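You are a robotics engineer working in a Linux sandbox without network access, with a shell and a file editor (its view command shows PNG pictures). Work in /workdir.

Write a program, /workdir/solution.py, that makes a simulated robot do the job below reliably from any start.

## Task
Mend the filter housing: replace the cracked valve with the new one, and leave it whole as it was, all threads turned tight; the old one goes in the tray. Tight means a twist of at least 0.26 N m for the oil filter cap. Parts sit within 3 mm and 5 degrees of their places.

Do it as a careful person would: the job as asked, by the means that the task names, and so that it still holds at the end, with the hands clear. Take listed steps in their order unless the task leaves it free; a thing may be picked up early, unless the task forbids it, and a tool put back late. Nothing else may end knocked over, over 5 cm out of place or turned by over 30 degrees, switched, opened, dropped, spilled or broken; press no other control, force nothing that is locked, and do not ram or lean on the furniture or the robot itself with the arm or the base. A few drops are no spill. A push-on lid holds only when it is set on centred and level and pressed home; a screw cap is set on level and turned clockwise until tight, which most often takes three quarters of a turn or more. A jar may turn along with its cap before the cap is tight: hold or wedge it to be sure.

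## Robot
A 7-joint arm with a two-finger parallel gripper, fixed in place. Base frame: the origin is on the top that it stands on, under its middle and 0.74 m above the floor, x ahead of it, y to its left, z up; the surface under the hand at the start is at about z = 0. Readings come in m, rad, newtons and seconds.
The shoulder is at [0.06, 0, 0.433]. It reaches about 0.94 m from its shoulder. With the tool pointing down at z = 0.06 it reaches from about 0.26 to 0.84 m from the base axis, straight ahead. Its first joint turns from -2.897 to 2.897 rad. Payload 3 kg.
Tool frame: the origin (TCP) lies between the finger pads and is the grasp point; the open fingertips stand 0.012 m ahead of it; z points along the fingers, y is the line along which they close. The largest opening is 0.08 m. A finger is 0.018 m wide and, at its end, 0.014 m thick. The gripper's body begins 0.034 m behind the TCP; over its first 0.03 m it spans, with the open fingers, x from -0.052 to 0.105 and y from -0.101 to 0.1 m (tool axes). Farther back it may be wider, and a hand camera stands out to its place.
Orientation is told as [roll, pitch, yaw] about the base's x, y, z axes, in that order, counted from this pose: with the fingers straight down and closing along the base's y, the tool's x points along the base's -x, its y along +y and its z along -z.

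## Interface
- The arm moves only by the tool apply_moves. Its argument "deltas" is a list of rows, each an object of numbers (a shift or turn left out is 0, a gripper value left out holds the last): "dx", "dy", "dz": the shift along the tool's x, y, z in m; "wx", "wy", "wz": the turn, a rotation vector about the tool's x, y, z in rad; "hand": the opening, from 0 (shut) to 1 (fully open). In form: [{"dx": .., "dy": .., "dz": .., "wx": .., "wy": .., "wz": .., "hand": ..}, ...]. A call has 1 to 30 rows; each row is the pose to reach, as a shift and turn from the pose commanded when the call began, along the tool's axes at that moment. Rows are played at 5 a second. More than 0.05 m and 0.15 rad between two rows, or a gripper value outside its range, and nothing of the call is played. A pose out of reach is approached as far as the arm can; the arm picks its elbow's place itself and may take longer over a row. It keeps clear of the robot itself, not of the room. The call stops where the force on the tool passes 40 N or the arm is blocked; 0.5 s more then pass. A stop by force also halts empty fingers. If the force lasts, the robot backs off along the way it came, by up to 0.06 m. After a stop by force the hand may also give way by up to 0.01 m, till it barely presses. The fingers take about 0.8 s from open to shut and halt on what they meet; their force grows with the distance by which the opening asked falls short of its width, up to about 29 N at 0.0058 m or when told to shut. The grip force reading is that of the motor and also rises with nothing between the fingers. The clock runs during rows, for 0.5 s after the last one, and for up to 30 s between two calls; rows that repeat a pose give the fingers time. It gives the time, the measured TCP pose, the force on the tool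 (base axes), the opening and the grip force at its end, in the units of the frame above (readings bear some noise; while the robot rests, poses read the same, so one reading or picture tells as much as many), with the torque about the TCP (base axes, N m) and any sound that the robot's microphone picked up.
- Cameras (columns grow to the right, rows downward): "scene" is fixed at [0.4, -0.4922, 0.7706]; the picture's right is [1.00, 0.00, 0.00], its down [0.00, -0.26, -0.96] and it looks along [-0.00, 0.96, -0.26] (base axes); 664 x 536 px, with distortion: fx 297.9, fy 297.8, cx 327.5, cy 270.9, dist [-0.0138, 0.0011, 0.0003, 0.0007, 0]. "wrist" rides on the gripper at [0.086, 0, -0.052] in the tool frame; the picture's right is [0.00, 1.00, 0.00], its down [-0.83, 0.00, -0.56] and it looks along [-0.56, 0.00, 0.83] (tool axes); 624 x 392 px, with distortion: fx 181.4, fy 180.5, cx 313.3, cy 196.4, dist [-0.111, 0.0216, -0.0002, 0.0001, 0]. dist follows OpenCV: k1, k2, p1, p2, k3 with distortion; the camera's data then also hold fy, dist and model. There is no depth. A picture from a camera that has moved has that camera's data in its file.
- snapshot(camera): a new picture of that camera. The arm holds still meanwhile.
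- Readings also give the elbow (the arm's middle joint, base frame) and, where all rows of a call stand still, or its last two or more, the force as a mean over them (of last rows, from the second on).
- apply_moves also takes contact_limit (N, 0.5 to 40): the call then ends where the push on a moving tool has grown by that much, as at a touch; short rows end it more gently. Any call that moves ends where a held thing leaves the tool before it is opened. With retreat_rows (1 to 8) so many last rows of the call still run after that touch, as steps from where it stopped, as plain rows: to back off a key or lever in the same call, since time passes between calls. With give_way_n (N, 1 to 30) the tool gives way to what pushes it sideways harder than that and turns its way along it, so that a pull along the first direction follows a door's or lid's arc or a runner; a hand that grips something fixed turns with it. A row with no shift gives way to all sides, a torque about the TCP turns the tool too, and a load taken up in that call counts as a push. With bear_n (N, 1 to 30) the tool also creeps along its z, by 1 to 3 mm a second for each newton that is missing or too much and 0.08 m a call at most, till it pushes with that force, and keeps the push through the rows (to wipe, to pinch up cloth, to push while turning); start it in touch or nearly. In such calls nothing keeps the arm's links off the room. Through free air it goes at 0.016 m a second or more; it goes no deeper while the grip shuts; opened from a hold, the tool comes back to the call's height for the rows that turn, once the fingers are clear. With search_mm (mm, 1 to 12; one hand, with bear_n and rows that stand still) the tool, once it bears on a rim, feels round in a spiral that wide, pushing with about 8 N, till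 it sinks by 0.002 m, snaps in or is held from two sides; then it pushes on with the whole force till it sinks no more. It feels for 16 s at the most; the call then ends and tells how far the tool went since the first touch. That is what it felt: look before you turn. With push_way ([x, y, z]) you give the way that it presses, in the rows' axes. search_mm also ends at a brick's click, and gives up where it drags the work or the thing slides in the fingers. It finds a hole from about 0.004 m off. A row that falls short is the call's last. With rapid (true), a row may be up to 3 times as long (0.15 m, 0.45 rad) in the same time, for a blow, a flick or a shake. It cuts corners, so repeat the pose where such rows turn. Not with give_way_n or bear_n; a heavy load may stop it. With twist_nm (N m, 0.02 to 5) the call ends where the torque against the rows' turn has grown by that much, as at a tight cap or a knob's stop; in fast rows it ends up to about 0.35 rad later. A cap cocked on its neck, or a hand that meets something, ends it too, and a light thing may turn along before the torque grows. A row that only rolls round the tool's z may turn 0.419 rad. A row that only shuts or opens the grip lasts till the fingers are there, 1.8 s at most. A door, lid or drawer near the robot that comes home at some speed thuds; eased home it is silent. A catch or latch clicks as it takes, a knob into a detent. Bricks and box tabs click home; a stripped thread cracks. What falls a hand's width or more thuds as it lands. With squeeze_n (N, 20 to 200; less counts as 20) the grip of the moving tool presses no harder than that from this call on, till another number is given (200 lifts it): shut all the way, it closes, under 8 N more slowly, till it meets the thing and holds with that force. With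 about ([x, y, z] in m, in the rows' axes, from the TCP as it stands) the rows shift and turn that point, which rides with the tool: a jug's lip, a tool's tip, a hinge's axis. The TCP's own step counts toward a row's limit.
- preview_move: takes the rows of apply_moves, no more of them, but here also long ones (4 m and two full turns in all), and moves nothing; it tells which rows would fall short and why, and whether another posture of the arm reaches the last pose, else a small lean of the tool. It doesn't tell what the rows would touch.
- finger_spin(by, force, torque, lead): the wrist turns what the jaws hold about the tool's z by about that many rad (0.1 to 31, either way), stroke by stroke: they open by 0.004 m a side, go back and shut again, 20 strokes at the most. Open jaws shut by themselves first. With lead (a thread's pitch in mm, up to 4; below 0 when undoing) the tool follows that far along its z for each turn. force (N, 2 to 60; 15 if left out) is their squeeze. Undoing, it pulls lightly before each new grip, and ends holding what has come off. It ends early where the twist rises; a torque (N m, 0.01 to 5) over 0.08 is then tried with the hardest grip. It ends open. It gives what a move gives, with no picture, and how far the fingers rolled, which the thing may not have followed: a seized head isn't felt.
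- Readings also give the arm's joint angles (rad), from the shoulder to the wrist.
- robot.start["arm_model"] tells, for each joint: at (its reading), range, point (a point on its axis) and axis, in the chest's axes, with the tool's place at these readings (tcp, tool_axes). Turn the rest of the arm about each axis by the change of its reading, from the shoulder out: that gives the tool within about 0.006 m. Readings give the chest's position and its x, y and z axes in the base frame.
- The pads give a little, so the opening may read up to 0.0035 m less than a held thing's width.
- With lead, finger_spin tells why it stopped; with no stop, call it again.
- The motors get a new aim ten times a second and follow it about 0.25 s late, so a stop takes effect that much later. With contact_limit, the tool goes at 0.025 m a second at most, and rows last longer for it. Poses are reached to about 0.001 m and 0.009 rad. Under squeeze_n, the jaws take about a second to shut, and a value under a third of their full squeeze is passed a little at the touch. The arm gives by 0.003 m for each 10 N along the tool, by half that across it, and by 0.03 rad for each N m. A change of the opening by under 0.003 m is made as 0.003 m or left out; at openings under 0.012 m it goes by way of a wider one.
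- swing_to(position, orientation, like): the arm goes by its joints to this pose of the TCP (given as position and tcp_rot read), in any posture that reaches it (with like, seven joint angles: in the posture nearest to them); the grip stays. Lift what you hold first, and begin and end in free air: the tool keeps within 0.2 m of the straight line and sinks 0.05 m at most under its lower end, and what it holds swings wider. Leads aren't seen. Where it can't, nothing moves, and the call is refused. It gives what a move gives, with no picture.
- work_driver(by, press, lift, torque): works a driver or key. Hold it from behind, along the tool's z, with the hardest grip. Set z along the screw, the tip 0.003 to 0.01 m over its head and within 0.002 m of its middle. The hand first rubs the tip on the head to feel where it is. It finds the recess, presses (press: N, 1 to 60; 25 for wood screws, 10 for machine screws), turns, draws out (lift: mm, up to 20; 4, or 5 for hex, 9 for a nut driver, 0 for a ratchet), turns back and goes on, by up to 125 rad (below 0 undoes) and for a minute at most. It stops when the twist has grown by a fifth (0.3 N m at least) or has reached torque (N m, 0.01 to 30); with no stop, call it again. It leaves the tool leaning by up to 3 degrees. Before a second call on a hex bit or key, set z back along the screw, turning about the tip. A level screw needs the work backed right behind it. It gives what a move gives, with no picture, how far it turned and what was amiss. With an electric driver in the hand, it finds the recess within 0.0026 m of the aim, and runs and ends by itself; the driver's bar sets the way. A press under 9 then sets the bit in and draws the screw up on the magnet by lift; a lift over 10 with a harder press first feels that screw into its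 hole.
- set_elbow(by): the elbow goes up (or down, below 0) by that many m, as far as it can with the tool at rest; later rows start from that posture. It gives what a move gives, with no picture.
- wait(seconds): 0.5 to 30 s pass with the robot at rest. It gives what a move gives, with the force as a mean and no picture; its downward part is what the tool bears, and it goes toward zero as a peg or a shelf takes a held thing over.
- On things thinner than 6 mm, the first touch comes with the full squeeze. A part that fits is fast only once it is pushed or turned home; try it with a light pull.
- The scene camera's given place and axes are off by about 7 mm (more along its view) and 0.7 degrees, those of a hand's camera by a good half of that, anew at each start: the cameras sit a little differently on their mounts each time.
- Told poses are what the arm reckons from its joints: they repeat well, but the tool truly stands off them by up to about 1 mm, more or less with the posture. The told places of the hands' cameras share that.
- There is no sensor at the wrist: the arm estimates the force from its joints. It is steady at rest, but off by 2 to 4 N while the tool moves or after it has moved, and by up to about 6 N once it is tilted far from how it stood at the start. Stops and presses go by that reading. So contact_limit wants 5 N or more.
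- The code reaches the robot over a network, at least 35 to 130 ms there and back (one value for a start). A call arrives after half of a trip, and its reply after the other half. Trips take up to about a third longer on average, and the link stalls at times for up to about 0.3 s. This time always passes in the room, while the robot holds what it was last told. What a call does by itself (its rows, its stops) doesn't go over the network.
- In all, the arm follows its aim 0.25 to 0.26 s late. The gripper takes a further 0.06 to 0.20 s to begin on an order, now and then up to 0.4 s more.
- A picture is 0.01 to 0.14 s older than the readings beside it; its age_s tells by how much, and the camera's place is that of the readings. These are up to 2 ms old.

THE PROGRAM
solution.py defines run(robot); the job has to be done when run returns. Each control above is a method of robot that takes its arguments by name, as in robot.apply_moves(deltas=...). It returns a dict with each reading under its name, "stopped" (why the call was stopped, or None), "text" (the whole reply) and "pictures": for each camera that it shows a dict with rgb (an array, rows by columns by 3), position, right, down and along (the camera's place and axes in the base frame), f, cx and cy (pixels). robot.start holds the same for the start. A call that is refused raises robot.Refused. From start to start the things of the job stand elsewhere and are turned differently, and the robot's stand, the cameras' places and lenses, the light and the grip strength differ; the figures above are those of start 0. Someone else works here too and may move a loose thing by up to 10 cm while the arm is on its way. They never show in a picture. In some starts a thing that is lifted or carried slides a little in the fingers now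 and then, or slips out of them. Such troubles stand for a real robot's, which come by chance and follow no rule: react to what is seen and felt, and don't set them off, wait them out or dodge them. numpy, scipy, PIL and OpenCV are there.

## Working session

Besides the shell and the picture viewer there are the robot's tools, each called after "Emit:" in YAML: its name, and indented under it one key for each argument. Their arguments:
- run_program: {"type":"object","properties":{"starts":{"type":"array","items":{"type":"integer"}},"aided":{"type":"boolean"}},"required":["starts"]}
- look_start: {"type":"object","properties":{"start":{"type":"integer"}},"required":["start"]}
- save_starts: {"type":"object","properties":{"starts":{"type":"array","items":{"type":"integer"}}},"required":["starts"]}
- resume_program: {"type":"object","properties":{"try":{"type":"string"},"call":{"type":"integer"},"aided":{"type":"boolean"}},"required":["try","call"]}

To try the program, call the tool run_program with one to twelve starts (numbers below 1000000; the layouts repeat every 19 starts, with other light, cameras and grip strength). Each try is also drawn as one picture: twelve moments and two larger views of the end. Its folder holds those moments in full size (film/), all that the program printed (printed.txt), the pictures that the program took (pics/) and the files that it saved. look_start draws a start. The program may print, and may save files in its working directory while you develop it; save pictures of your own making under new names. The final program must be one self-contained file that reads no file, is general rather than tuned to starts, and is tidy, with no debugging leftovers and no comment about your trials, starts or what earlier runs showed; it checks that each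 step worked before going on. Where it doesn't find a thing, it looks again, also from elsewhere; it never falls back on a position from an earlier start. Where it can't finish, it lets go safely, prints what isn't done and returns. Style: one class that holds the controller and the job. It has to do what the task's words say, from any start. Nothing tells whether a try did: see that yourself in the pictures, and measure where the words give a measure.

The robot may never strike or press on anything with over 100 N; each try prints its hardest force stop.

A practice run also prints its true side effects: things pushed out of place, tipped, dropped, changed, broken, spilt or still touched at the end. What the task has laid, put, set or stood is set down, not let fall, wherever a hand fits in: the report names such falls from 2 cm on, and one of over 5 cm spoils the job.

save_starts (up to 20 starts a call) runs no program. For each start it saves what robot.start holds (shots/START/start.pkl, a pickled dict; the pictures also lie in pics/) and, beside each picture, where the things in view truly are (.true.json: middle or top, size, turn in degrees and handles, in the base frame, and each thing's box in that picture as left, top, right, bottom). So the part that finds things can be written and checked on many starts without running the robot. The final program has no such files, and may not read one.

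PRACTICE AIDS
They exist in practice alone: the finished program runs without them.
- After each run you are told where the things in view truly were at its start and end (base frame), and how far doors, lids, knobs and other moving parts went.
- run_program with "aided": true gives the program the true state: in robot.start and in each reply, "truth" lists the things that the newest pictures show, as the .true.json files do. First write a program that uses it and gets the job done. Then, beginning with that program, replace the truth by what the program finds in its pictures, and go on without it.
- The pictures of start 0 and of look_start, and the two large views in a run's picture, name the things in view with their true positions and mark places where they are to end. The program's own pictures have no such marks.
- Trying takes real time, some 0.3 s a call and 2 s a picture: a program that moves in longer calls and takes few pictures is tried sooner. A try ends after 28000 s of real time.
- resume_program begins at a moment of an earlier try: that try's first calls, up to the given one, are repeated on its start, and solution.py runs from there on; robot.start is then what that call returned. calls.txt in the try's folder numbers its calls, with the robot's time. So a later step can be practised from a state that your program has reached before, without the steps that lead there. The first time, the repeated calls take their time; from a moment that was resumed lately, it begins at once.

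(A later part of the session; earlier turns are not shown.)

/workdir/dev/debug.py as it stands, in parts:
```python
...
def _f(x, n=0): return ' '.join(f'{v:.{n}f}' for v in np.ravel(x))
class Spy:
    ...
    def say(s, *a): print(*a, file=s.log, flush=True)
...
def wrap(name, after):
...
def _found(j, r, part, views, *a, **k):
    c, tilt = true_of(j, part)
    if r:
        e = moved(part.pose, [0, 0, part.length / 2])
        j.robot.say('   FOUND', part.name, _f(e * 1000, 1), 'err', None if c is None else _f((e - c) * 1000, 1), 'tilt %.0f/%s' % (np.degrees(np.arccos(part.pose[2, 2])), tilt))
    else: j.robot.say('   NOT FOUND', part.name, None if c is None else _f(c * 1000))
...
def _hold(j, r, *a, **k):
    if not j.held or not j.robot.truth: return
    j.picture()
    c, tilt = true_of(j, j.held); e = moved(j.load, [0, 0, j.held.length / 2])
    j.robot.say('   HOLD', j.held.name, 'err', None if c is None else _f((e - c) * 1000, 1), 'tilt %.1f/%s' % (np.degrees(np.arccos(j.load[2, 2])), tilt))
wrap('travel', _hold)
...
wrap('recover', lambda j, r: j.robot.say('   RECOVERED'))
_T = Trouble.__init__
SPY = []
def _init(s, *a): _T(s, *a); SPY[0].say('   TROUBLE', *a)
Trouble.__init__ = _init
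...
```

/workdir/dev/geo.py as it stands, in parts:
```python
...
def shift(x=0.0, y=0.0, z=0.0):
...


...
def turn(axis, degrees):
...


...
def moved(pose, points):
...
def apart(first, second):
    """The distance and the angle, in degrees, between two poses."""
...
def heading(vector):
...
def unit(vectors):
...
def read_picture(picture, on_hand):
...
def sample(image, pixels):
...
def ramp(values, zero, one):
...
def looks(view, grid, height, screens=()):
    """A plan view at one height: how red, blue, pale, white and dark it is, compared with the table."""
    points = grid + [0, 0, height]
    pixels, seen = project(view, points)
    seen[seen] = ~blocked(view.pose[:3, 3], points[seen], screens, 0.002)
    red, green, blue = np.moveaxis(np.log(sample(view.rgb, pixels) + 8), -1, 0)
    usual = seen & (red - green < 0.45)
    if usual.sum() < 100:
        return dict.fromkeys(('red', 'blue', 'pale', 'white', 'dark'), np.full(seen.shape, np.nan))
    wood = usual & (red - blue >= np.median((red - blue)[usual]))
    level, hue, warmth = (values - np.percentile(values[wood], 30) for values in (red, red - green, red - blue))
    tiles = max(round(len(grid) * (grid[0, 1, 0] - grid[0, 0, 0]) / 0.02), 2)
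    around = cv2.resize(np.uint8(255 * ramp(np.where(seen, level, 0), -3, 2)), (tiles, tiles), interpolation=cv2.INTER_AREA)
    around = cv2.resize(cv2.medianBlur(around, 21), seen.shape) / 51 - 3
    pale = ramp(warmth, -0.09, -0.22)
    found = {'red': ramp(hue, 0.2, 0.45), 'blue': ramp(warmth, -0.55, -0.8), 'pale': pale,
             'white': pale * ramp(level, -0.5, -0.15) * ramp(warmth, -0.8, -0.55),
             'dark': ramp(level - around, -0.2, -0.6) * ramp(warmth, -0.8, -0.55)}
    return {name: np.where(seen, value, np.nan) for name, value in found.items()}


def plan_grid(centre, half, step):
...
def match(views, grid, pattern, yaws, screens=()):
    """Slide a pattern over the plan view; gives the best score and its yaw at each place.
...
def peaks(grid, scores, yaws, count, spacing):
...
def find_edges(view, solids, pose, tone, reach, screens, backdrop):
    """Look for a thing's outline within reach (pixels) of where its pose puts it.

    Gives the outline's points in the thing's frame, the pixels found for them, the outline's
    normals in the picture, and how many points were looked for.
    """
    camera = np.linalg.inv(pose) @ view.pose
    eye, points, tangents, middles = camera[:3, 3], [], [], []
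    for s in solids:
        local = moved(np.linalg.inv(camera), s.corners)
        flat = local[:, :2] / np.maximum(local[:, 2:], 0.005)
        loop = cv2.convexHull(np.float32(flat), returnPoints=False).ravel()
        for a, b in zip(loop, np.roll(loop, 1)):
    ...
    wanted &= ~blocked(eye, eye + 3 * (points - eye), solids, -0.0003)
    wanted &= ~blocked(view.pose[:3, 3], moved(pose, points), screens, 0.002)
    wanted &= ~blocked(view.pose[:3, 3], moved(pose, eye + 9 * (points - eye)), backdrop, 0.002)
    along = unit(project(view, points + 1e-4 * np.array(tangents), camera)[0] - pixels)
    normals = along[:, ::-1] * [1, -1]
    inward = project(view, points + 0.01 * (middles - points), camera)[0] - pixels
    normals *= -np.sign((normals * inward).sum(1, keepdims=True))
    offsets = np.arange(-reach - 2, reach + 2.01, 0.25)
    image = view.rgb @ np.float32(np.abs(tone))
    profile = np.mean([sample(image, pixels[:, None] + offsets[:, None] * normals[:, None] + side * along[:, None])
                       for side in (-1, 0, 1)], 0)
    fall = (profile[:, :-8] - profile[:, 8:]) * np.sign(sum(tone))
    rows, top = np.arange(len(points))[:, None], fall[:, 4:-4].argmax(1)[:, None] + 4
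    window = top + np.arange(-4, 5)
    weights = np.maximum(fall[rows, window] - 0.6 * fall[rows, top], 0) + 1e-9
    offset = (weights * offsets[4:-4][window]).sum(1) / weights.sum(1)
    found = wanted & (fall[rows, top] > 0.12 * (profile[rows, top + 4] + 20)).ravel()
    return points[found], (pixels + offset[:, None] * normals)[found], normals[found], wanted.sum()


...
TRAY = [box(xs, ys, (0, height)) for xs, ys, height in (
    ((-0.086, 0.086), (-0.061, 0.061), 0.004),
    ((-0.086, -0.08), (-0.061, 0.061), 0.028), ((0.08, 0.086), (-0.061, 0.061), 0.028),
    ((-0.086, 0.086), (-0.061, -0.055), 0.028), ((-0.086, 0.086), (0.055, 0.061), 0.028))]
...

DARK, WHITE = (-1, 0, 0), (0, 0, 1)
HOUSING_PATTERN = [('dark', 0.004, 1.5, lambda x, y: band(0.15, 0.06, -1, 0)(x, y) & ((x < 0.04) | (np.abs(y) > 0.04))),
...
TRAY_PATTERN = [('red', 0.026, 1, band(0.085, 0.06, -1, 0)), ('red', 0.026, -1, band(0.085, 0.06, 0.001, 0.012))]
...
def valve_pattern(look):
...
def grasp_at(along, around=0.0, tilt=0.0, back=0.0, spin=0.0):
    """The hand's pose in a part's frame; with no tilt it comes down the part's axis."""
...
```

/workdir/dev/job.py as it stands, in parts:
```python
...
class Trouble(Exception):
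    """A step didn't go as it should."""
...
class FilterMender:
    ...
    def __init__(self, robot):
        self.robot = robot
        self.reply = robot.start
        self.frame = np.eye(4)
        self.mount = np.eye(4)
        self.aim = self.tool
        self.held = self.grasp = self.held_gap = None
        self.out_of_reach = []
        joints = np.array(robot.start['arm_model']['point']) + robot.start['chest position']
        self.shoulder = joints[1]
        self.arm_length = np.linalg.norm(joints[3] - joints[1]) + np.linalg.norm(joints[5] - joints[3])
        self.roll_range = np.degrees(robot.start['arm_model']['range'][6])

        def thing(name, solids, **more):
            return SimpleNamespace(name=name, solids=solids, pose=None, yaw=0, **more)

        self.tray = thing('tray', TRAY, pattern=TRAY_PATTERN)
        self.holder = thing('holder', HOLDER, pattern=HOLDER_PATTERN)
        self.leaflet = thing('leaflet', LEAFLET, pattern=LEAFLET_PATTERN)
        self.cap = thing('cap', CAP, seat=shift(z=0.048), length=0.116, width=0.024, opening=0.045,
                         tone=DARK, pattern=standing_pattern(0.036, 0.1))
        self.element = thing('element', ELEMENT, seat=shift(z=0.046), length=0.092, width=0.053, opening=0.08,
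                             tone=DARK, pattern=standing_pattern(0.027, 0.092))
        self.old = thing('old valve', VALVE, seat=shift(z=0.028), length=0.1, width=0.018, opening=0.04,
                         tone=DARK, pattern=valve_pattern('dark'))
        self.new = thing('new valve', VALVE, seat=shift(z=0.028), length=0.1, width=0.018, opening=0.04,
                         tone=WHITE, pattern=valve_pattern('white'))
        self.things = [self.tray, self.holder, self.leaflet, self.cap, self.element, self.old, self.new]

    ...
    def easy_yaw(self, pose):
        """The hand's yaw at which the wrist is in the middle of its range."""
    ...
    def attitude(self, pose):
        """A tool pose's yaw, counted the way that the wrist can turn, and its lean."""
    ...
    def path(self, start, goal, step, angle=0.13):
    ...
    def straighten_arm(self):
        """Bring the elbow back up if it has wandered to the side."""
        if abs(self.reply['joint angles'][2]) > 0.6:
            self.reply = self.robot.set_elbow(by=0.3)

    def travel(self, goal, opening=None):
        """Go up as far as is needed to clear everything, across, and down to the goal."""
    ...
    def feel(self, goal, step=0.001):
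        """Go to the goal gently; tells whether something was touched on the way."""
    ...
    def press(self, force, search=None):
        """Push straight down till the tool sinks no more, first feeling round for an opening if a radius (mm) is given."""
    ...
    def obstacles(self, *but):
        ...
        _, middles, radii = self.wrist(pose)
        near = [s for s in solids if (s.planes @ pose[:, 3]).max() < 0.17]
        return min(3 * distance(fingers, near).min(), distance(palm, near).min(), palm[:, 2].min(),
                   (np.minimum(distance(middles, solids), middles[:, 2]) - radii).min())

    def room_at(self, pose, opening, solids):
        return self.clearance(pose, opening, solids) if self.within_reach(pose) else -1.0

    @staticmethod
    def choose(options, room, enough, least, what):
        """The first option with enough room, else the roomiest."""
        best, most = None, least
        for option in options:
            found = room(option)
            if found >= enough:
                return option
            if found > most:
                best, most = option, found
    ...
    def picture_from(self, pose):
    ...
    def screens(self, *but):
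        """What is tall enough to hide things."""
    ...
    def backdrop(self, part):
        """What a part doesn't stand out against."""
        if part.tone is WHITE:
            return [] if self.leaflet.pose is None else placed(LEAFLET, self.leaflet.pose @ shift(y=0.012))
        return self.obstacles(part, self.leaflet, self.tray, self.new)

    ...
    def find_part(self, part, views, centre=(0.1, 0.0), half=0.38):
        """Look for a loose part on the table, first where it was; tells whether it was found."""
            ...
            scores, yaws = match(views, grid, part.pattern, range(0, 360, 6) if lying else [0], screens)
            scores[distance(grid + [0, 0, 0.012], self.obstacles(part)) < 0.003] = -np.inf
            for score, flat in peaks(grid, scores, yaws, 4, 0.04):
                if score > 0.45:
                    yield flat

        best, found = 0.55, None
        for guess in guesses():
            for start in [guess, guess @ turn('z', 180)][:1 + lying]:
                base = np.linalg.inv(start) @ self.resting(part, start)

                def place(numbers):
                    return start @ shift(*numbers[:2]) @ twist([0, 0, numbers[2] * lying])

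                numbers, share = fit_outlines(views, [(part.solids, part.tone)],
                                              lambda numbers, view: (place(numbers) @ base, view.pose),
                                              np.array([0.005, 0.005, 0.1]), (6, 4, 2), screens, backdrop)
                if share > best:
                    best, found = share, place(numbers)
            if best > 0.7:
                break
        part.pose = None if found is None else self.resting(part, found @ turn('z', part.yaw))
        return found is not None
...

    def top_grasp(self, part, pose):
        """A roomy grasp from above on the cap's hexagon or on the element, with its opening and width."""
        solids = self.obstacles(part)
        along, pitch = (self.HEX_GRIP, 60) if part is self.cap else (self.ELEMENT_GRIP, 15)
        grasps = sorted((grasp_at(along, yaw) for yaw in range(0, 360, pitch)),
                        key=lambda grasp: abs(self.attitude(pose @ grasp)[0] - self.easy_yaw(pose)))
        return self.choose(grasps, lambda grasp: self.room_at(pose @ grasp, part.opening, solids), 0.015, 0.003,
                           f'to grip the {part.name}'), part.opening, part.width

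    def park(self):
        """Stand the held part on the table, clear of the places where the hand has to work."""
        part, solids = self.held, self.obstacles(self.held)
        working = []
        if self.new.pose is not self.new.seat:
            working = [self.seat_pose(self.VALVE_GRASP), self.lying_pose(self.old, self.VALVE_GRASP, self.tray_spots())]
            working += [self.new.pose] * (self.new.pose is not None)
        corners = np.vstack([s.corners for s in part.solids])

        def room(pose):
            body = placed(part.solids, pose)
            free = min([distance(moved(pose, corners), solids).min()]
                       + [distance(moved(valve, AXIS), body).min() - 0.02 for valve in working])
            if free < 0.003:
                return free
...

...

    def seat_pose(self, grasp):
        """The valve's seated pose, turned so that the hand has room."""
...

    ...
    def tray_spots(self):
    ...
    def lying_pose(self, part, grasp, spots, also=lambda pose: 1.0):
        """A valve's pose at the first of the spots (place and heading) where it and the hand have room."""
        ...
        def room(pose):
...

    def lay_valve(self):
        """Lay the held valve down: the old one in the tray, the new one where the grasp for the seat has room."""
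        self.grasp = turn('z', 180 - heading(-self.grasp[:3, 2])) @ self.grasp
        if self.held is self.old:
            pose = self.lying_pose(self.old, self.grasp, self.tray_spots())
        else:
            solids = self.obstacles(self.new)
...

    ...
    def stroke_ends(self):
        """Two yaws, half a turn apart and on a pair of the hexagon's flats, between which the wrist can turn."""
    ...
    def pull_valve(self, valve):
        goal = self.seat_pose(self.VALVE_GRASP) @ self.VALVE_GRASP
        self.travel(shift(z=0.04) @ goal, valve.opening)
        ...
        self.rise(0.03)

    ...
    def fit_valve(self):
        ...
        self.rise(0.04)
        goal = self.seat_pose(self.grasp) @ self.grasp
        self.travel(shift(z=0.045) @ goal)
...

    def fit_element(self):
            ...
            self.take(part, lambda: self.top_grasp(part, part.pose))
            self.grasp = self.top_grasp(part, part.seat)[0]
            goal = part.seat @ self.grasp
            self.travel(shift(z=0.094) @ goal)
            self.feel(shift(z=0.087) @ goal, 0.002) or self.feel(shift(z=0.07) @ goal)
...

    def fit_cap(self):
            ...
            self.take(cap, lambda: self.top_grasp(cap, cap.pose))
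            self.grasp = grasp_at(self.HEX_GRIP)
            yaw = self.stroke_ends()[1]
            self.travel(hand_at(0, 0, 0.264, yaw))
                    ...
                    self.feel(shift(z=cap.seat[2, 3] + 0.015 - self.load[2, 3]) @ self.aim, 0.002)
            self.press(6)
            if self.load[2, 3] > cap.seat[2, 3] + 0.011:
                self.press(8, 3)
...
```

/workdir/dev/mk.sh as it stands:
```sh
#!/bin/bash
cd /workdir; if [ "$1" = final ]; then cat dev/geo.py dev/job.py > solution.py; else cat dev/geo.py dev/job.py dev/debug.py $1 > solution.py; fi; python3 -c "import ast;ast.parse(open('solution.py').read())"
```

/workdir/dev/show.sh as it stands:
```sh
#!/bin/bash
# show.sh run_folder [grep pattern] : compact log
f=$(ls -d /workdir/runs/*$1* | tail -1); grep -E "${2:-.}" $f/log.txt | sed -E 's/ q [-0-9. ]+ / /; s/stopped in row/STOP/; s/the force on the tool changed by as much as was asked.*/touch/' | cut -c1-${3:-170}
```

```bash
cd /workdir && dev/show.sh 023_start2 "HOLD|PROBE|FOUND|TROUBLE|limit|heard|press|straighten" 150| head -60; grep -E "screw<" runs/023_start2/log.txt | cut -c1-100 | tail -12;  grep -B2 -A1 "passed its limit" runs/023_start2/log.txt | cut -c1-130; grep -B1 "straighten" runs/023_start2/log.txt | sed -E 's/ F .* q / q /' | cut -c1-110 | head -20
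```

```text
   FOUND new valve 136.1 131.5 13.1 err 0.8 0.0 0.1 tilt 95/94
   TROUBLE there is no room to grip the new valve
   FOUND new valve 134.2 132.6 13.1 err -1.1 1.1 0.1 tilt 95/94
   HOLD new valve err -0.0 0.9 0.3 tilt 94.8/95
34 straighten_arm<travel<unscrew_cap t74 p -0.2 -0.1 191.0 F 0 -1 -1 Tz-0.03 gap44.7 out of reach, approached as far as the arm can: row 1
   HOLD cap err 1.1 -0.1 0.9 tilt nan/0
101 feel<set_down<park t206 p -110.2 -164.6 114.0 F 0 -1 -0 Tz0.07 gap23.5 STOP 8: the force on the tool passed its limit at 40 N (the readi
111 straighten_arm<travel<set_down t226 p -150.5 139.0 219.5 F -1 -0 -0 Tz-0.07 gap54.0 out of reach, approached as far as the arm can: row 1
   HOLD element err 0.9 0.4 0.4 tilt 0.2/0
120 straighten_arm<travel<pull_valve t244 p 0.1 -5.4 153.9 F -0 -2 1 Tz-0.07 gap39.9 out of reach, approached as far as the arm can: row 1
124 move<rise<pull_valve t253 p 0.2 -4.9 132.2 F 0 -2 -0 Tz0.15 gap18.1 heard: pop
   HOLD old valve err 0.8 -0.4 1.3 tilt 94.8/96
   NOT FOUND old valve 279 -104 18
140 straighten_arm<travel<picture_from t284 p 139.6 19.5 329.0 F -2 0 -0 Tz0.11 gap32.1 out of reach, approached as far as the arm can: row 1
   NOT FOUND old valve 279 -104 18
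144 straighten_arm<travel<picture_from t295 p 0.5 -100.0 320.6 F -1 0 -1 Tz0.01 gap32.1 out of reach, approached as far as the arm can: row 1
   FOUND old valve 276.0 -106.1 17.1 err -2.7 -2.2 -0.9 tilt 95/95
150 straighten_arm<travel<take t304 p 137.7 -160.6 299.2 F -2 0 1 Tz-0.05 gap36.1 out of reach, approached as far as the arm can: row 1
   FOUND new valve 100.5 -161.3 13.1 err 0.8 -0.2 0.1 tilt 95/94
162 straighten_arm<travel<fit_valve t325 p -0.4 -5.9 160.0 F -1 -2 1 Tz0.05 gap18.1 out of reach, approached as far as the arm can: row 1
   HOLD new valve err 0.3 -0.2 0.9 tilt 0.2/0
166 press<fit_valve<attempt t335 p 0.7 -6.2 116.6 F -3 -3 20 Tz0.13 gap18.1 heard: snap
167 press<fit_valve<attempt t337 p 0.7 -6.2 116.6 F -4 -3 25 Tz0.13 gap18.1 
   PROBE 128.2
   FOUND element -150.3 140.0 46.0 err 0.2 -0.2 -0.0 tilt 0/0
   HOLD element err 0.6 -0.1 1.0 tilt 0.1/0
190 press<fit_element<attempt t378 p 0.8 0.5 175.1 F -1 -2 12 Tz-0.05 gap52.1 
191 press<fit_element<attempt t380 p 0.7 0.1 146.5 F -2 -1 14 Tz-0.01 gap52.1 
192 press<fit_element<attempt t383 p 0.7 -0.1 124.5 F -3 -2 17 Tz0.08 gap52.1 
193 press<fit_element<attempt t385 p 0.7 -0.1 124.5 F -7 -4 28 Tz0.08 gap52.1 
   PROBE 138.3
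   NOT FOUND cap -178 -143 58
   FOUND cap -178.9 -144.9 58.0 err -0.8 -1.5 -0.0 tilt 0/0
   TROUBLE there is no room to grip the cap
   TROUBLE there is no room to grip the cap
   TROUBLE there is no room to grip the cap
   TROUBLE there is no room to grip the cap
48 screw<unscrew_cap<remove_cap t102 p 0.2 0.5 164.9 F -0 -1 -1 Tz0.05 gap23.5 q 1.0 0.3 0.0 2.6 -0.
49 screw<unscrew_cap<remove_cap t103 p 0.1 0.4 165.0 F -0 -1 0 Tz-0.21 gap23.5 q 0.9 0.3 0.1 2.6 -0.
57 screw<unscrew_cap<remove_cap t119 p -0.1 0.1 166.2 F -2 -1 -1 Tz-0.18 gap23.5 q 0.9 0.3 0.0 2.6 -
58 screw<unscrew_cap<remove_cap t120 p -0.2 0.0 166.3 F -1 -1 -1 Tz-0.04 gap23.5 q 0.9 0.3 0.1 2.6 -
66 screw<unscrew_cap<remove_cap t137 p 0.1 -0.4 167.8 F -1 -1 -0 Tz-0.01 gap23.5 q 1.0 0.3 0.0 2.6 -
67 screw<unscrew_cap<remove_cap t138 p 0.1 -0.4 167.9 F -0 0 -2 Tz-0.10 gap23.5 q 0.9 0.3 0.0 2.6 -0
75 screw<unscrew_cap<remove_cap t155 p -0.0 0.2 169.1 F 1 -1 -0 Tz0.01 gap23.5 q 1.0 0.2 0.0 2.6 -0.
76 screw<unscrew_cap<remove_cap t156 p -0.2 0.2 169.2 F 0 -1 1 Tz-0.14 gap23.5 q 0.9 0.2 0.1 2.6 -0.
84 screw<unscrew_cap<remove_cap t173 p -0.0 -0.1 170.5 F -0 -1 -1 Tz-0.08 gap23.5 q 1.0 0.2 0.0 2.6 
85 screw<unscrew_cap<remove_cap t174 p -0.0 -0.1 170.6 F -1 -1 -0 Tz0.09 gap23.5 q 1.0 0.2 0.0 2.6 -
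93 screw<unscrew_cap<remove_cap t190 p -0.7 0.6 171.8 F 1 -1 -1 Tz0.00 gap23.5 q 1.0 0.2 0.0 2.6 0.0
94 screw<unscrew_cap<remove_cap t192 p -0.5 0.5 172.7 F -0 -1 -2 Tz0.02 gap23.5 q 0.9 0.2 0.1 2.6 -0
   HOLD cap err 1.1 -0.1 0.9 tilt nan/0
100 feel<set_down<park t204 p -110.0 -164.2 118.7 F 0 -1 -2 Tz-0.04 gap23.5 q 0.5 0.3 -0.0 2.9 -0.1 -0.0 -0.1 
101 feel<set_down<park t206 p -110.2 -164.6 114.0 F 0 -1 -0 Tz0.07 gap23.5 q 0.5 0.3 -0.0 2.9 -0.1 -0.0 -0.1 stopped in row 8: the
102 set_fingers<let_go<set_down t207 p -110.2 -164.6 114.0 F 0 -1 1 Tz0.07 gap44.5 q 0.5 0.3 -0.0 2.9 -0.1 -0.0 -0.1 
33 move<travel<unscrew_cap t73 p -0.3 -0.1 190.9 q 1.7 0.2 -0.6 2.6 0.4 0.4 1.0 
34 straighten_arm<travel<unscrew_cap t74 p -0.2 -0.1 191.0 q 1.7 0.2 -0.6 2.6 0.4 0.4 1.0  out of reach, appro
--
110 move<travel<set_down t226 p -150.7 139.2 219.5 q 0.8 -0.1 0.7 2.9 0.2 0.4 -0.3 
111 straighten_arm<travel<set_down t226 p -150.5 139.0 219.5 q 0.8 -0.1 0.7 2.9 0.2 0.4 -0.3  out of reach, ap
--
119 move<travel<pull_valve t243 p 0.2 -4.8 154.2 q 1.2 0.7 -0.6 2.3 1.5 1.6 -2.9 
120 straighten_arm<travel<pull_valve t244 p 0.1 -5.4 153.9 q 1.0 0.6 -0.4 2.3 1.4 1.5 -2.9  out of reach, appr
--
139 move<travel<picture_from t283 p 139.6 19.5 329.0 q 1.6 0.2 -0.6 2.1 0.2 0.9 1.6 
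140 straighten_arm<travel<picture_from t284 p 139.6 19.5 329.0 q 1.6 0.2 -0.6 2.1 0.2 0.9 1.6  out of reach, a
--
143 move<travel<picture_from t294 p 0.4 -100.1 320.6 q 1.4 -0.2 -0.7 2.6 -0.2 0.7 0.1 
144 straighten_arm<travel<picture_from t295 p 0.5 -100.0 320.6 q 1.4 -0.2 -0.7 2.6 -0.2 0.7 0.1  out of reach,
--
149 move<travel<take t304 p 137.6 -160.8 299.0 q 1.2 0.6 -0.7 1.7 0.3 1.4 -0.3 
150 straighten_arm<travel<take t304 p 137.7 -160.6 299.2 q 1.1 0.5 -0.6 1.7 0.2 1.4 -0.3  out of reach, approa
--
161 move<travel<fit_valve t324 p -0.5 -6.1 159.9 q -0.1 0.7 0.7 2.4 1.0 1.0 -2.7 
162 straighten_arm<travel<fit_valve t325 p -0.4 -5.9 160.0 q 0.2 0.6 0.4 2.4 1.1 1.1 -2.8  out of reach, appro
```

```bash
cd /workdir && cat > dev/pv.py <<'E'
import sys,pickle,glob,types,numpy as np,cv2
from types import SimpleNamespace
np.set_printoptions(precision=2,suppress=True,linewidth=200)
M=types.ModuleType('m'); exec(open('/workdir/dev/geo.py').read()+open('/workdir/dev/job.py').read(),M.__dict__)
def load(run):
    d=sorted(glob.glob(f'/workdir/runs/*{run}*'))[-1]; return pickle.load(open(d+'/pics.pkl','rb'))
START=pickle.load(open('/workdir/shots/0/start.pkl','rb'))
def view(p):
    v=M.read_picture(p['pic'],p['pic']['rgb'].shape[1]<650); v.pose=np.linalg.inv(p['frame'])@v.told@(p['mount'] if v.on_hand else np.eye(4)); return v
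def job(p):
    j=M.FilterMender(SimpleNamespace(start=START)); j.frame,j.mount=p['frame'],p['mount']
    for t in j.things: t.pose=p['poses'][t.name]
    return j
def truth(p,name):
    for t in p['truth'] or []:
        if name in t['name'] and 'centre' in t: return M.moved(np.linalg.inv(p['frame']),t['centre']),t['tilt'],t['yaw']
if __name__=='__main__':
    P=load(sys.argv[1]); ns=[int(a) for a in sys.argv[2:]]
    if not ns: print([(p['n'],p['who'].split('<')[1]) for p in P]); sys.exit()
    ims=[cv2.resize(p['pic']['rgb'][:,:,::-1],(624,392)) for p in P if p['n'] in ns]
    if len(ims)%2 and len(ims)>1: ims.append(ims[0]*0)
    cv2.imwrite('/workdir/tmp/s.png',np.vstack([np.hstack(ims[i:i+2]) for i in range(0,len(ims),2)]))
E
python3 dev/pv.py 023_; python3 dev/pv.py 023_ 135 138 141 163
```

```text
[(2, 'find_housing'), (4, 'find_housing'), (6, 'calibrate'), (8, 'calibrate'), (10, 'calibrate'), (12, 'calibrate'), (16, 'take'), (27, '_hold'), (99, '_hold'), (113, '_hold'), (129, '_hold'), (134, 'remove_valve'), (137, 'picture_from'), (142, 'picture_from'), (146, 'picture_from'), (148, 'picture_from'), (152, 'take'), (163, '_hold'), (178, 'take'), (187, '_hold'), (205, 'take'), (208, 'picture_from'), (212, 'picture_from')]
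```

```bash
cd /workdir && python3 dev/pv.py 023_ 134 137 163 205
```

```text
(no output)
```

View /workdir/tmp/s.png

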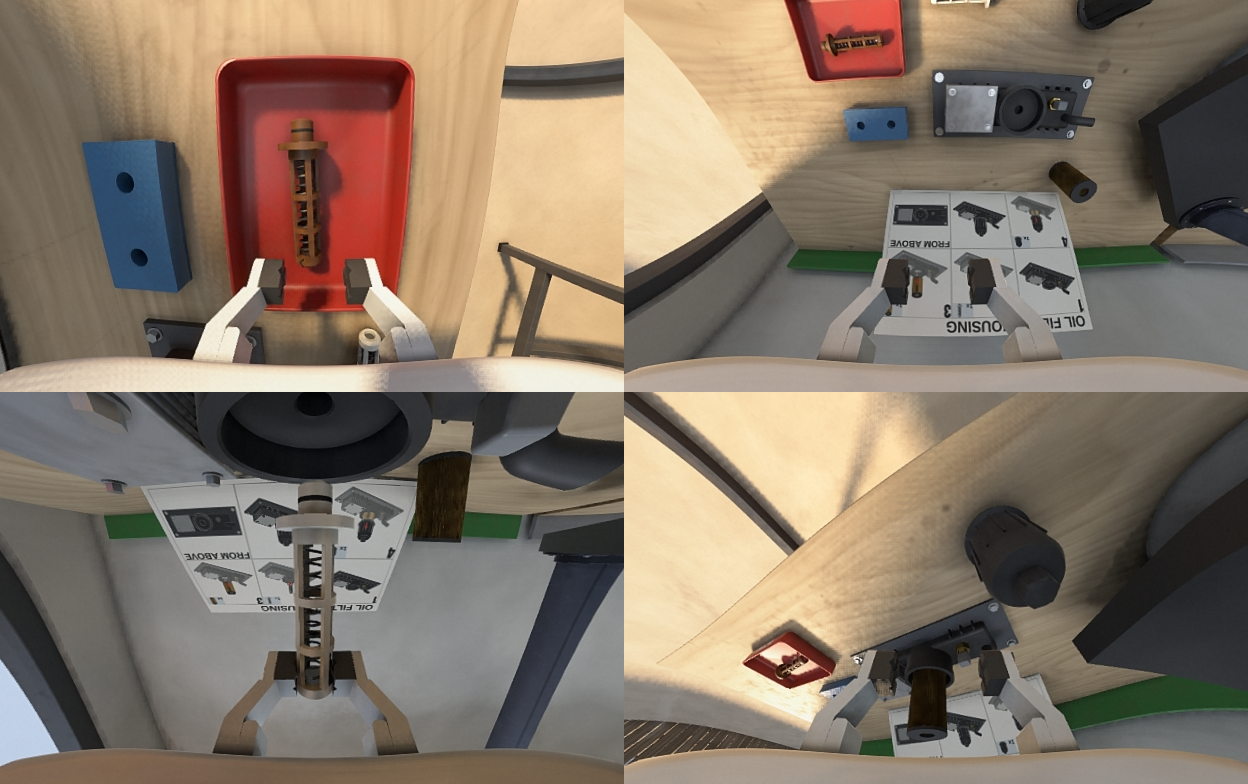

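```bash
cd /workdir && python3 - <<'E'
g=open('dev/geo.py').read()
g=g.replace('''    image = view.rgb @ np.float32(np.abs(tone))
    profile = np.mean([sample(image, pixels[:, None] + offsets[:, None] * normals[:, None] + side * along[:, None])
                       for side in (-1, 0, 1)], 0)
    fall = (profile[:, :-8] - profile[:, 8:]) * np.sign(sum(tone))
''','''    colours = np.mean([sample(view.rgb, pixels[:, None] + offsets[:, None] * normals[:, None] + side * along[:, None])
                       for side in (-1, 0, 1)], 0)
    fall, level = (colours[:, :-8] - colours[:, 8:]) @ tone, colours @ np.abs(tone)
''').replace("0.12 * (profile[rows, top + 4] + 20)","0.12 * (level[rows, top + 4] + 20)")
g=g.replace('''    Gives the outline's points in the thing's frame, the pixels found for them, the outline's
''','''    The tone weighs red, green and blue so that the thing is brighter than what lies around it.
    Gives the outline's points in the thing's frame, the pixels found for them, the outline's
''')
g=g.replace("DARK, WHITE = (-1, 0, 0), (0, 0, 1)","DARK, WHITE, BROWN, BROWN_ON_RED = (-1, 0, 0), (0, 0, 1), (0, 0, -1), (0, 1, -0.8)")
g=g.replace("how red, blue, pale, white and dark it is","how red, blue, brown, pale, white and dark it is")
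g=g.replace("('red', 'blue', 'pale', 'white', 'dark')","('red', 'blue', 'brown', 'pale', 'white', 'dark')")
g=g.replace("""             'white': pale""","""             'brown': ramp(warmth - hue, -0.05, 0.15) * ramp(hue, 0.1, 0.25),
             'white': pale""")
open('dev/geo.py','w').write(g)

s=open('dev/job.py').read()
s=s.replace("tone=DARK, pattern=standing_pattern","tones=[DARK], pattern=standing_pattern").replace("tone=DARK, pattern=valve_pattern('dark')","tones=[BROWN_ON_RED, BROWN], pattern=valve_pattern('brown')").replace("tone=WHITE,","tones=[WHITE],")
s=s.replace("if part.tone is WHITE:","if part is self.new:")
s=s.replace("for start in [guess, guess @ turn('z', 180)][:1 + lying]:","for start, tone in product([guess, guess @ turn('z', 180)][:1 + lying], part.tones):").replace("[(part.solids, part.tone)]","[(part.solids, tone)]")
s=s.replace('''        if abs(self.reply['joint angles'][2]) > 0.6:
''','''        forward = unit((np.array(self.reply['position']) - self.shoulder)[:2])
        if abs((np.array(self.reply['elbow']) - self.shoulder)[:2] @ [forward[1], -forward[0]]) > 0.12:
''')
a=s.index("    def top_grasp("); b=s.index("    def park(")
s=s[:a]+'''    def top_grasp(self, part, pose):
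        """A roomy grasp from above on the cap's hexagon or on the element, with its opening and width."""
        solids = self.obstacles(part)
        along, pitch = (self.HEX_GRIP, 60) if part is self.cap else (self.ELEMENT_GRIP, 15)
        yaws = sorted(range(0, 360, pitch), key=lambda yaw: abs(self.attitude(pose @ grasp_at(along, yaw))[0] - self.easy_yaw(pose)))
        grasps = [grasp_at(along + 0.0001 * abs(tilt), yaw, tilt) for tilt in (0, 15, -15, 28, -28, 40, -40) for yaw in yaws]
        return self.choose(grasps, lambda grasp: self.room_at(pose @ grasp, part.opening, solids), 0.012, 0.002,
                           f'to grip the {part.name}'), part.opening, part.width

'''+s[b:]
s=s.replace("self.seat_pose(self.VALVE_GRASP), self.lying_pose","self.seat_pose(self.old, self.VALVE_GRASP), self.lying_pose")
a=s.index("    def seat_pose("); b=s.index("    @staticmethod\n    def tube_grasps")
s=s[:a]+'''    def seat_pose(self, part, grasp):
        """A part's seated pose, turned so that the hand has room."""
        solids = self.obstacles(part, self.held, *filter(self.on_housing, self.things))
        poses = [part.seat @ turn('z', yaw - self.attitude(grasp)[0]) for yaw in (90, 75, 105, 60, 120, 30, 0, -30, -60, -90, 150, 180)]
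        if part is self.cap:
            poses = sorted((part.seat @ turn('z', yaw) for yaw in range(0, 360, 60)),
                           key=lambda pose: abs(self.attitude(pose @ grasp)[0] - self.stroke_ends()[1]))
        return self.choose(poses, lambda pose: self.room_at(pose @ grasp, part.opening, solids), 0.012, 0.004, 'to work at the seat')

'''+s[b:]
s=s.replace("goal = self.seat_pose(self.VALVE_GRASP) @","goal = self.seat_pose(valve, self.VALVE_GRASP) @").replace("goal = self.seat_pose(self.grasp) @","goal = self.seat_pose(valve, self.grasp) @")
s=s.replace('''            self.grasp = self.top_grasp(part, part.seat)[0]
            goal = part.seat @ self.grasp
''','''            goal = self.seat_pose(part, self.grasp) @ self.grasp
''')
a=s.index("            self.grasp = grasp_at(self.HEX_GRIP)\n            yaw = self.stroke_ends()[1]"); b=s.index("            self.press(6)\n")
s=s[:a]+'''            goal = self.seat_pose(cap, self.grasp) @ self.grasp
            self.travel(shift(z=0.103) @ goal)
            if self.feel(shift(z=0.095) @ goal, 0.002) or self.feel(shift(z=0.08) @ goal):
                self.press(8, 6)
            for _ in range(3):
                if self.load[2, 3] > cap.seat[2, 3] + 0.02:
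                    self.feel(shift(z=cap.seat[2, 3] + 0.015 - self.load[2, 3]) @ self.aim, 0.002)
'''+s[b:]
# look at the tray before laying
s=s.replace('''        if self.held is self.old:
            pose = self.lying_pose(self.old, self.grasp, self.tray_spots())
''','''        if self.held is self.old:
            pose = self.place_in_tray()
''')
s=s.replace('''    def lay_valve(self):
''','''    def place_in_tray(self):
        """Carry the old valve over the tray, see that the tray is still there, and give the valve's pose in it."""
        for _ in range(4):
            before = self.tray.pose
            view = self.picture_from(shift(z=0.12) @ self.lying_pose(self.old, self.grasp, self.tray_spots()) @ self.grasp)
            grid = plan_grid(before[:3, 3], 0.24, 0.003)
            score, pose = peaks(grid, *match([view], grid, TRAY_PATTERN, range(0, 180, 2), self.screens()), 1, 0)[0]
            if score > 0.4:
                self.tray.pose = pose
                if apart(pose, before)[0] < 0.012:
                    break
        return self.lying_pose(self.old, self.grasp, self.tray_spots())

    def lay_valve(self):
''')
open('dev/job.py','w').write(s)
d=open('dev/debug.py').read()
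d=d.replace("np.arccos(j.load[2, 2])","np.arccos(min(j.load[2, 2],1))").replace("np.arccos(part.pose[2, 2])","np.arccos(min(part.pose[2, 2],1))")
d=d.replace("_T = Trouble.__init__","wrap('place_in_tray', lambda j, r: j.robot.say('   TRAY', _f(j.tray.pose[:2, 3] * 1000), round(heading(j.tray.pose[:3, 0]))))\n_T = Trouble.__init__")
d=d.replace("SPY[0].say('   TROUBLE', *a)","'to grip the new' in a[0] or SPY[0].say('   TROUBLE', *a)")
open('dev/debug.py','w').write(d)
E
dev/mk.sh; cat > dev/t15.py <<'E'
import sys; sys.path.insert(0,'dev')
from pv import *
P={p['n']:p for p in load('023_')}
fo=M.fit_outlines
def f(*a,**k):
    r=fo(*a,**k); print(a[1][0][1],round(r[1],2),end=' | '); return r
M.fit_outlines=f
for ns in ([134],[137,142],[146,148]):
  for prior in (1,0):
    j=job(P[134]); 
    if not prior: j.old.pose=None
    r=j.find_part(j.old,[view(P[n]) for n in ns]); print('\n',ns,prior,r and (M.moved(j.old.pose,[0,0,.05])-truth(P[134],'cracked')[0])*1000)
j=job(P[212]); j.cap.pose=M.shift(-.179,-.145)@M.turn('z',j.cap.yaw); g=j.top_grasp(j.cap,j.cap.pose)[0]; print(g.round(3), j.attitude(j.seat_pose(j.cap,g)@g))
E
python3 dev/t15.py
```

```text
(0, 1, -0.8) 0.21 | (0, 0, -1) 0.32 | (0, 1, -0.8) 0.18 | (0, 0, -1) 0.39 | (0, 1, -0.8) 0.17 | (0, 0, -1) 0.41 | (0, 1, -0.8) 0.15 | (0, 0, -1) 0.28 | (0, 1, -0.8) 0.24 | (0, 0, -1) 0.33 | (0, 1, -0.8) 0.35 | (0, 0, -1) 0.34 | 
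 [134] 1 False
(0, 1, -0.8) 0.17 | (0, 0, -1) 0.41 | (0, 1, -0.8) 0.15 | (0, 0, -1) 0.28 | (0, 1, -0.8) 0.24 | (0, 0, -1) 0.33 | (0, 1, -0.8) 0.35 | (0, 0, -1) 0.34 | 
 [134] 0 False
(0, 1, -0.8) 0.28 | (0, 0, -1) 0.54 | (0, 1, -0.8) 0.43 | (0, 0, -1) 0.45 | (0, 1, -0.8) 0.35 | (0, 0, -1) 0.53 | (0, 1, -0.8) 0.43 | (0, 0, -1) 0.44 | (0, 1, -0.8) 0.16 | (0, 0, -1) 0.53 | (0, 1, -0.8) 0.14 | (0, 0, -1) 0.44 | (0, 1, -0.8) 0.18 | (0, 0, -1) 0.42 | (0, 1, -0.8) 0.14 | (0, 0, -1) 0.42 | (0, 1, -0.8) 0.16 | (0, 0, -1) 0.46 | (0, 1, -0.8) 0.14 | (0, 0, -1) 0.37 | 
 [137, 142] 1 False
(0, 1, -0.8) 0.35 | (0, 0, -1) 0.53 | (0, 1, -0.8) 0.43 | (0, 0, -1) 0.44 | (0, 1, -0.8) 0.16 | (0, 0, -1) 0.53 | (0, 1, -0.8) 0.14 | (0, 0, -1) 0.44 | (0, 1, -0.8) 0.18 | (0, 0, -1) 0.42 | (0, 1, -0.8) 0.14 | (0, 0, -1) 0.42 | (0, 1, -0.8) 0.16 | (0, 0, -1) 0.46 | (0, 1, -0.8) 0.14 | (0, 0, -1) 0.37 | 
 [137, 142] 0 False
(0, 1, -0.8) 0.29 | (0, 0, -1) 0.58 | (0, 1, -0.8) 0.37 | (0, 0, -1) 0.38 | (0, 1, -0.8) 0.33 | (0, 0, -1) 0.55 | (0, 1, -0.8) 0.35 | (0, 0, -1) 0.35 | (0, 1, -0.8) 0.13 | (0, 0, -1) 0.54 | (0, 1, -0.8) 0.13 | (0, 0, -1) 0.38 | (0, 1, -0.8) 0.15 | (0, 0, -1) 0.49 | (0, 1, -0.8) 0.22 | (0, 0, -1) 0.31 | (0, 1, -0.8) 0.16 | (0, 0, -1) 0.42 | (0, 1, -0.8) 0.19 | (0, 0, -1) 0.54 | 
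 [146, 148] 1 [ 0.2  -2.8  -0.89]
(0, 1, -0.8) 0.33 | (0, 0, -1) 0.55 | (0, 1, -0.8) 0.35 | (0, 0, -1) 0.35 | (0, 1, -0.8) 0.13 | (0, 0, -1) 0.54 | (0, 1, -0.8) 0.13 | (0, 0, -1) 0.38 | (0, 1, -0.8) 0.15 | (0, 0, -1) 0.49 | (0, 1, -0.8) 0.22 | (0, 0, -1) 0.31 | (0, 1, -0.8) 0.16 | (0, 0, -1) 0.42 | (0, 1, -0.8) 0.19 | (0, 0, -1) 0.54 | 
 [146, 148] 0 [ 0.2  -2.54 -0.89]
[[-0.44 -0.87 -0.23  0.  ]
 [-0.77  0.5  -0.41  0.  ]
 [ 0.47  0.   -0.88  0.12]
 [ 0.    0.    0.    1.  ]] (np.float64(119.99999999999994), array([-0.  ,  0.49,  0.  ]))
```

```bash
cd /workdir; ls; ls dev; wc -l dev/geo.py dev/job.py dev/debug.py; cat dev/mk.sh; cat dev/show.sh
```

```text
dev
pics
runs
shots
solution.py
start0
tmp
cal.pkl
debug.py
geo.py
job.py
job_v1.py
mk.sh
p1.py
p2.py
poses.pkl
pv.py
show.sh
t1.py
t10.py
t11.py
t12.py
t13.py
t14.py
t15.py
t2.py
t3.py
t4.py
t5.py
t6.py
t7.py
t8.py
t9.py
  356 dev/geo.py
  791 dev/job.py
   60 dev/debug.py
 1207 total
#!/bin/bash
cd /workdir; if [ "$1" = final ]; then cat dev/geo.py dev/job.py > solution.py; else cat dev/geo.py dev/job.py dev/debug.py $1 > solution.py; fi; python3 -c "import ast;ast.parse(open('solution.py').read())"
#!/bin/bash
# show.sh run_folder [grep pattern] : compact log
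f=$(ls -d /workdir/runs/*$1* | tail -1); grep -E "${2:-.}" $f/log.txt | sed -E 's/ q [-0-9. ]+ / /; s/stopped in row/STOP/; s/the force on the tool changed by as much as was asked.*/touch/' | cut -c1-${3:-170}
```

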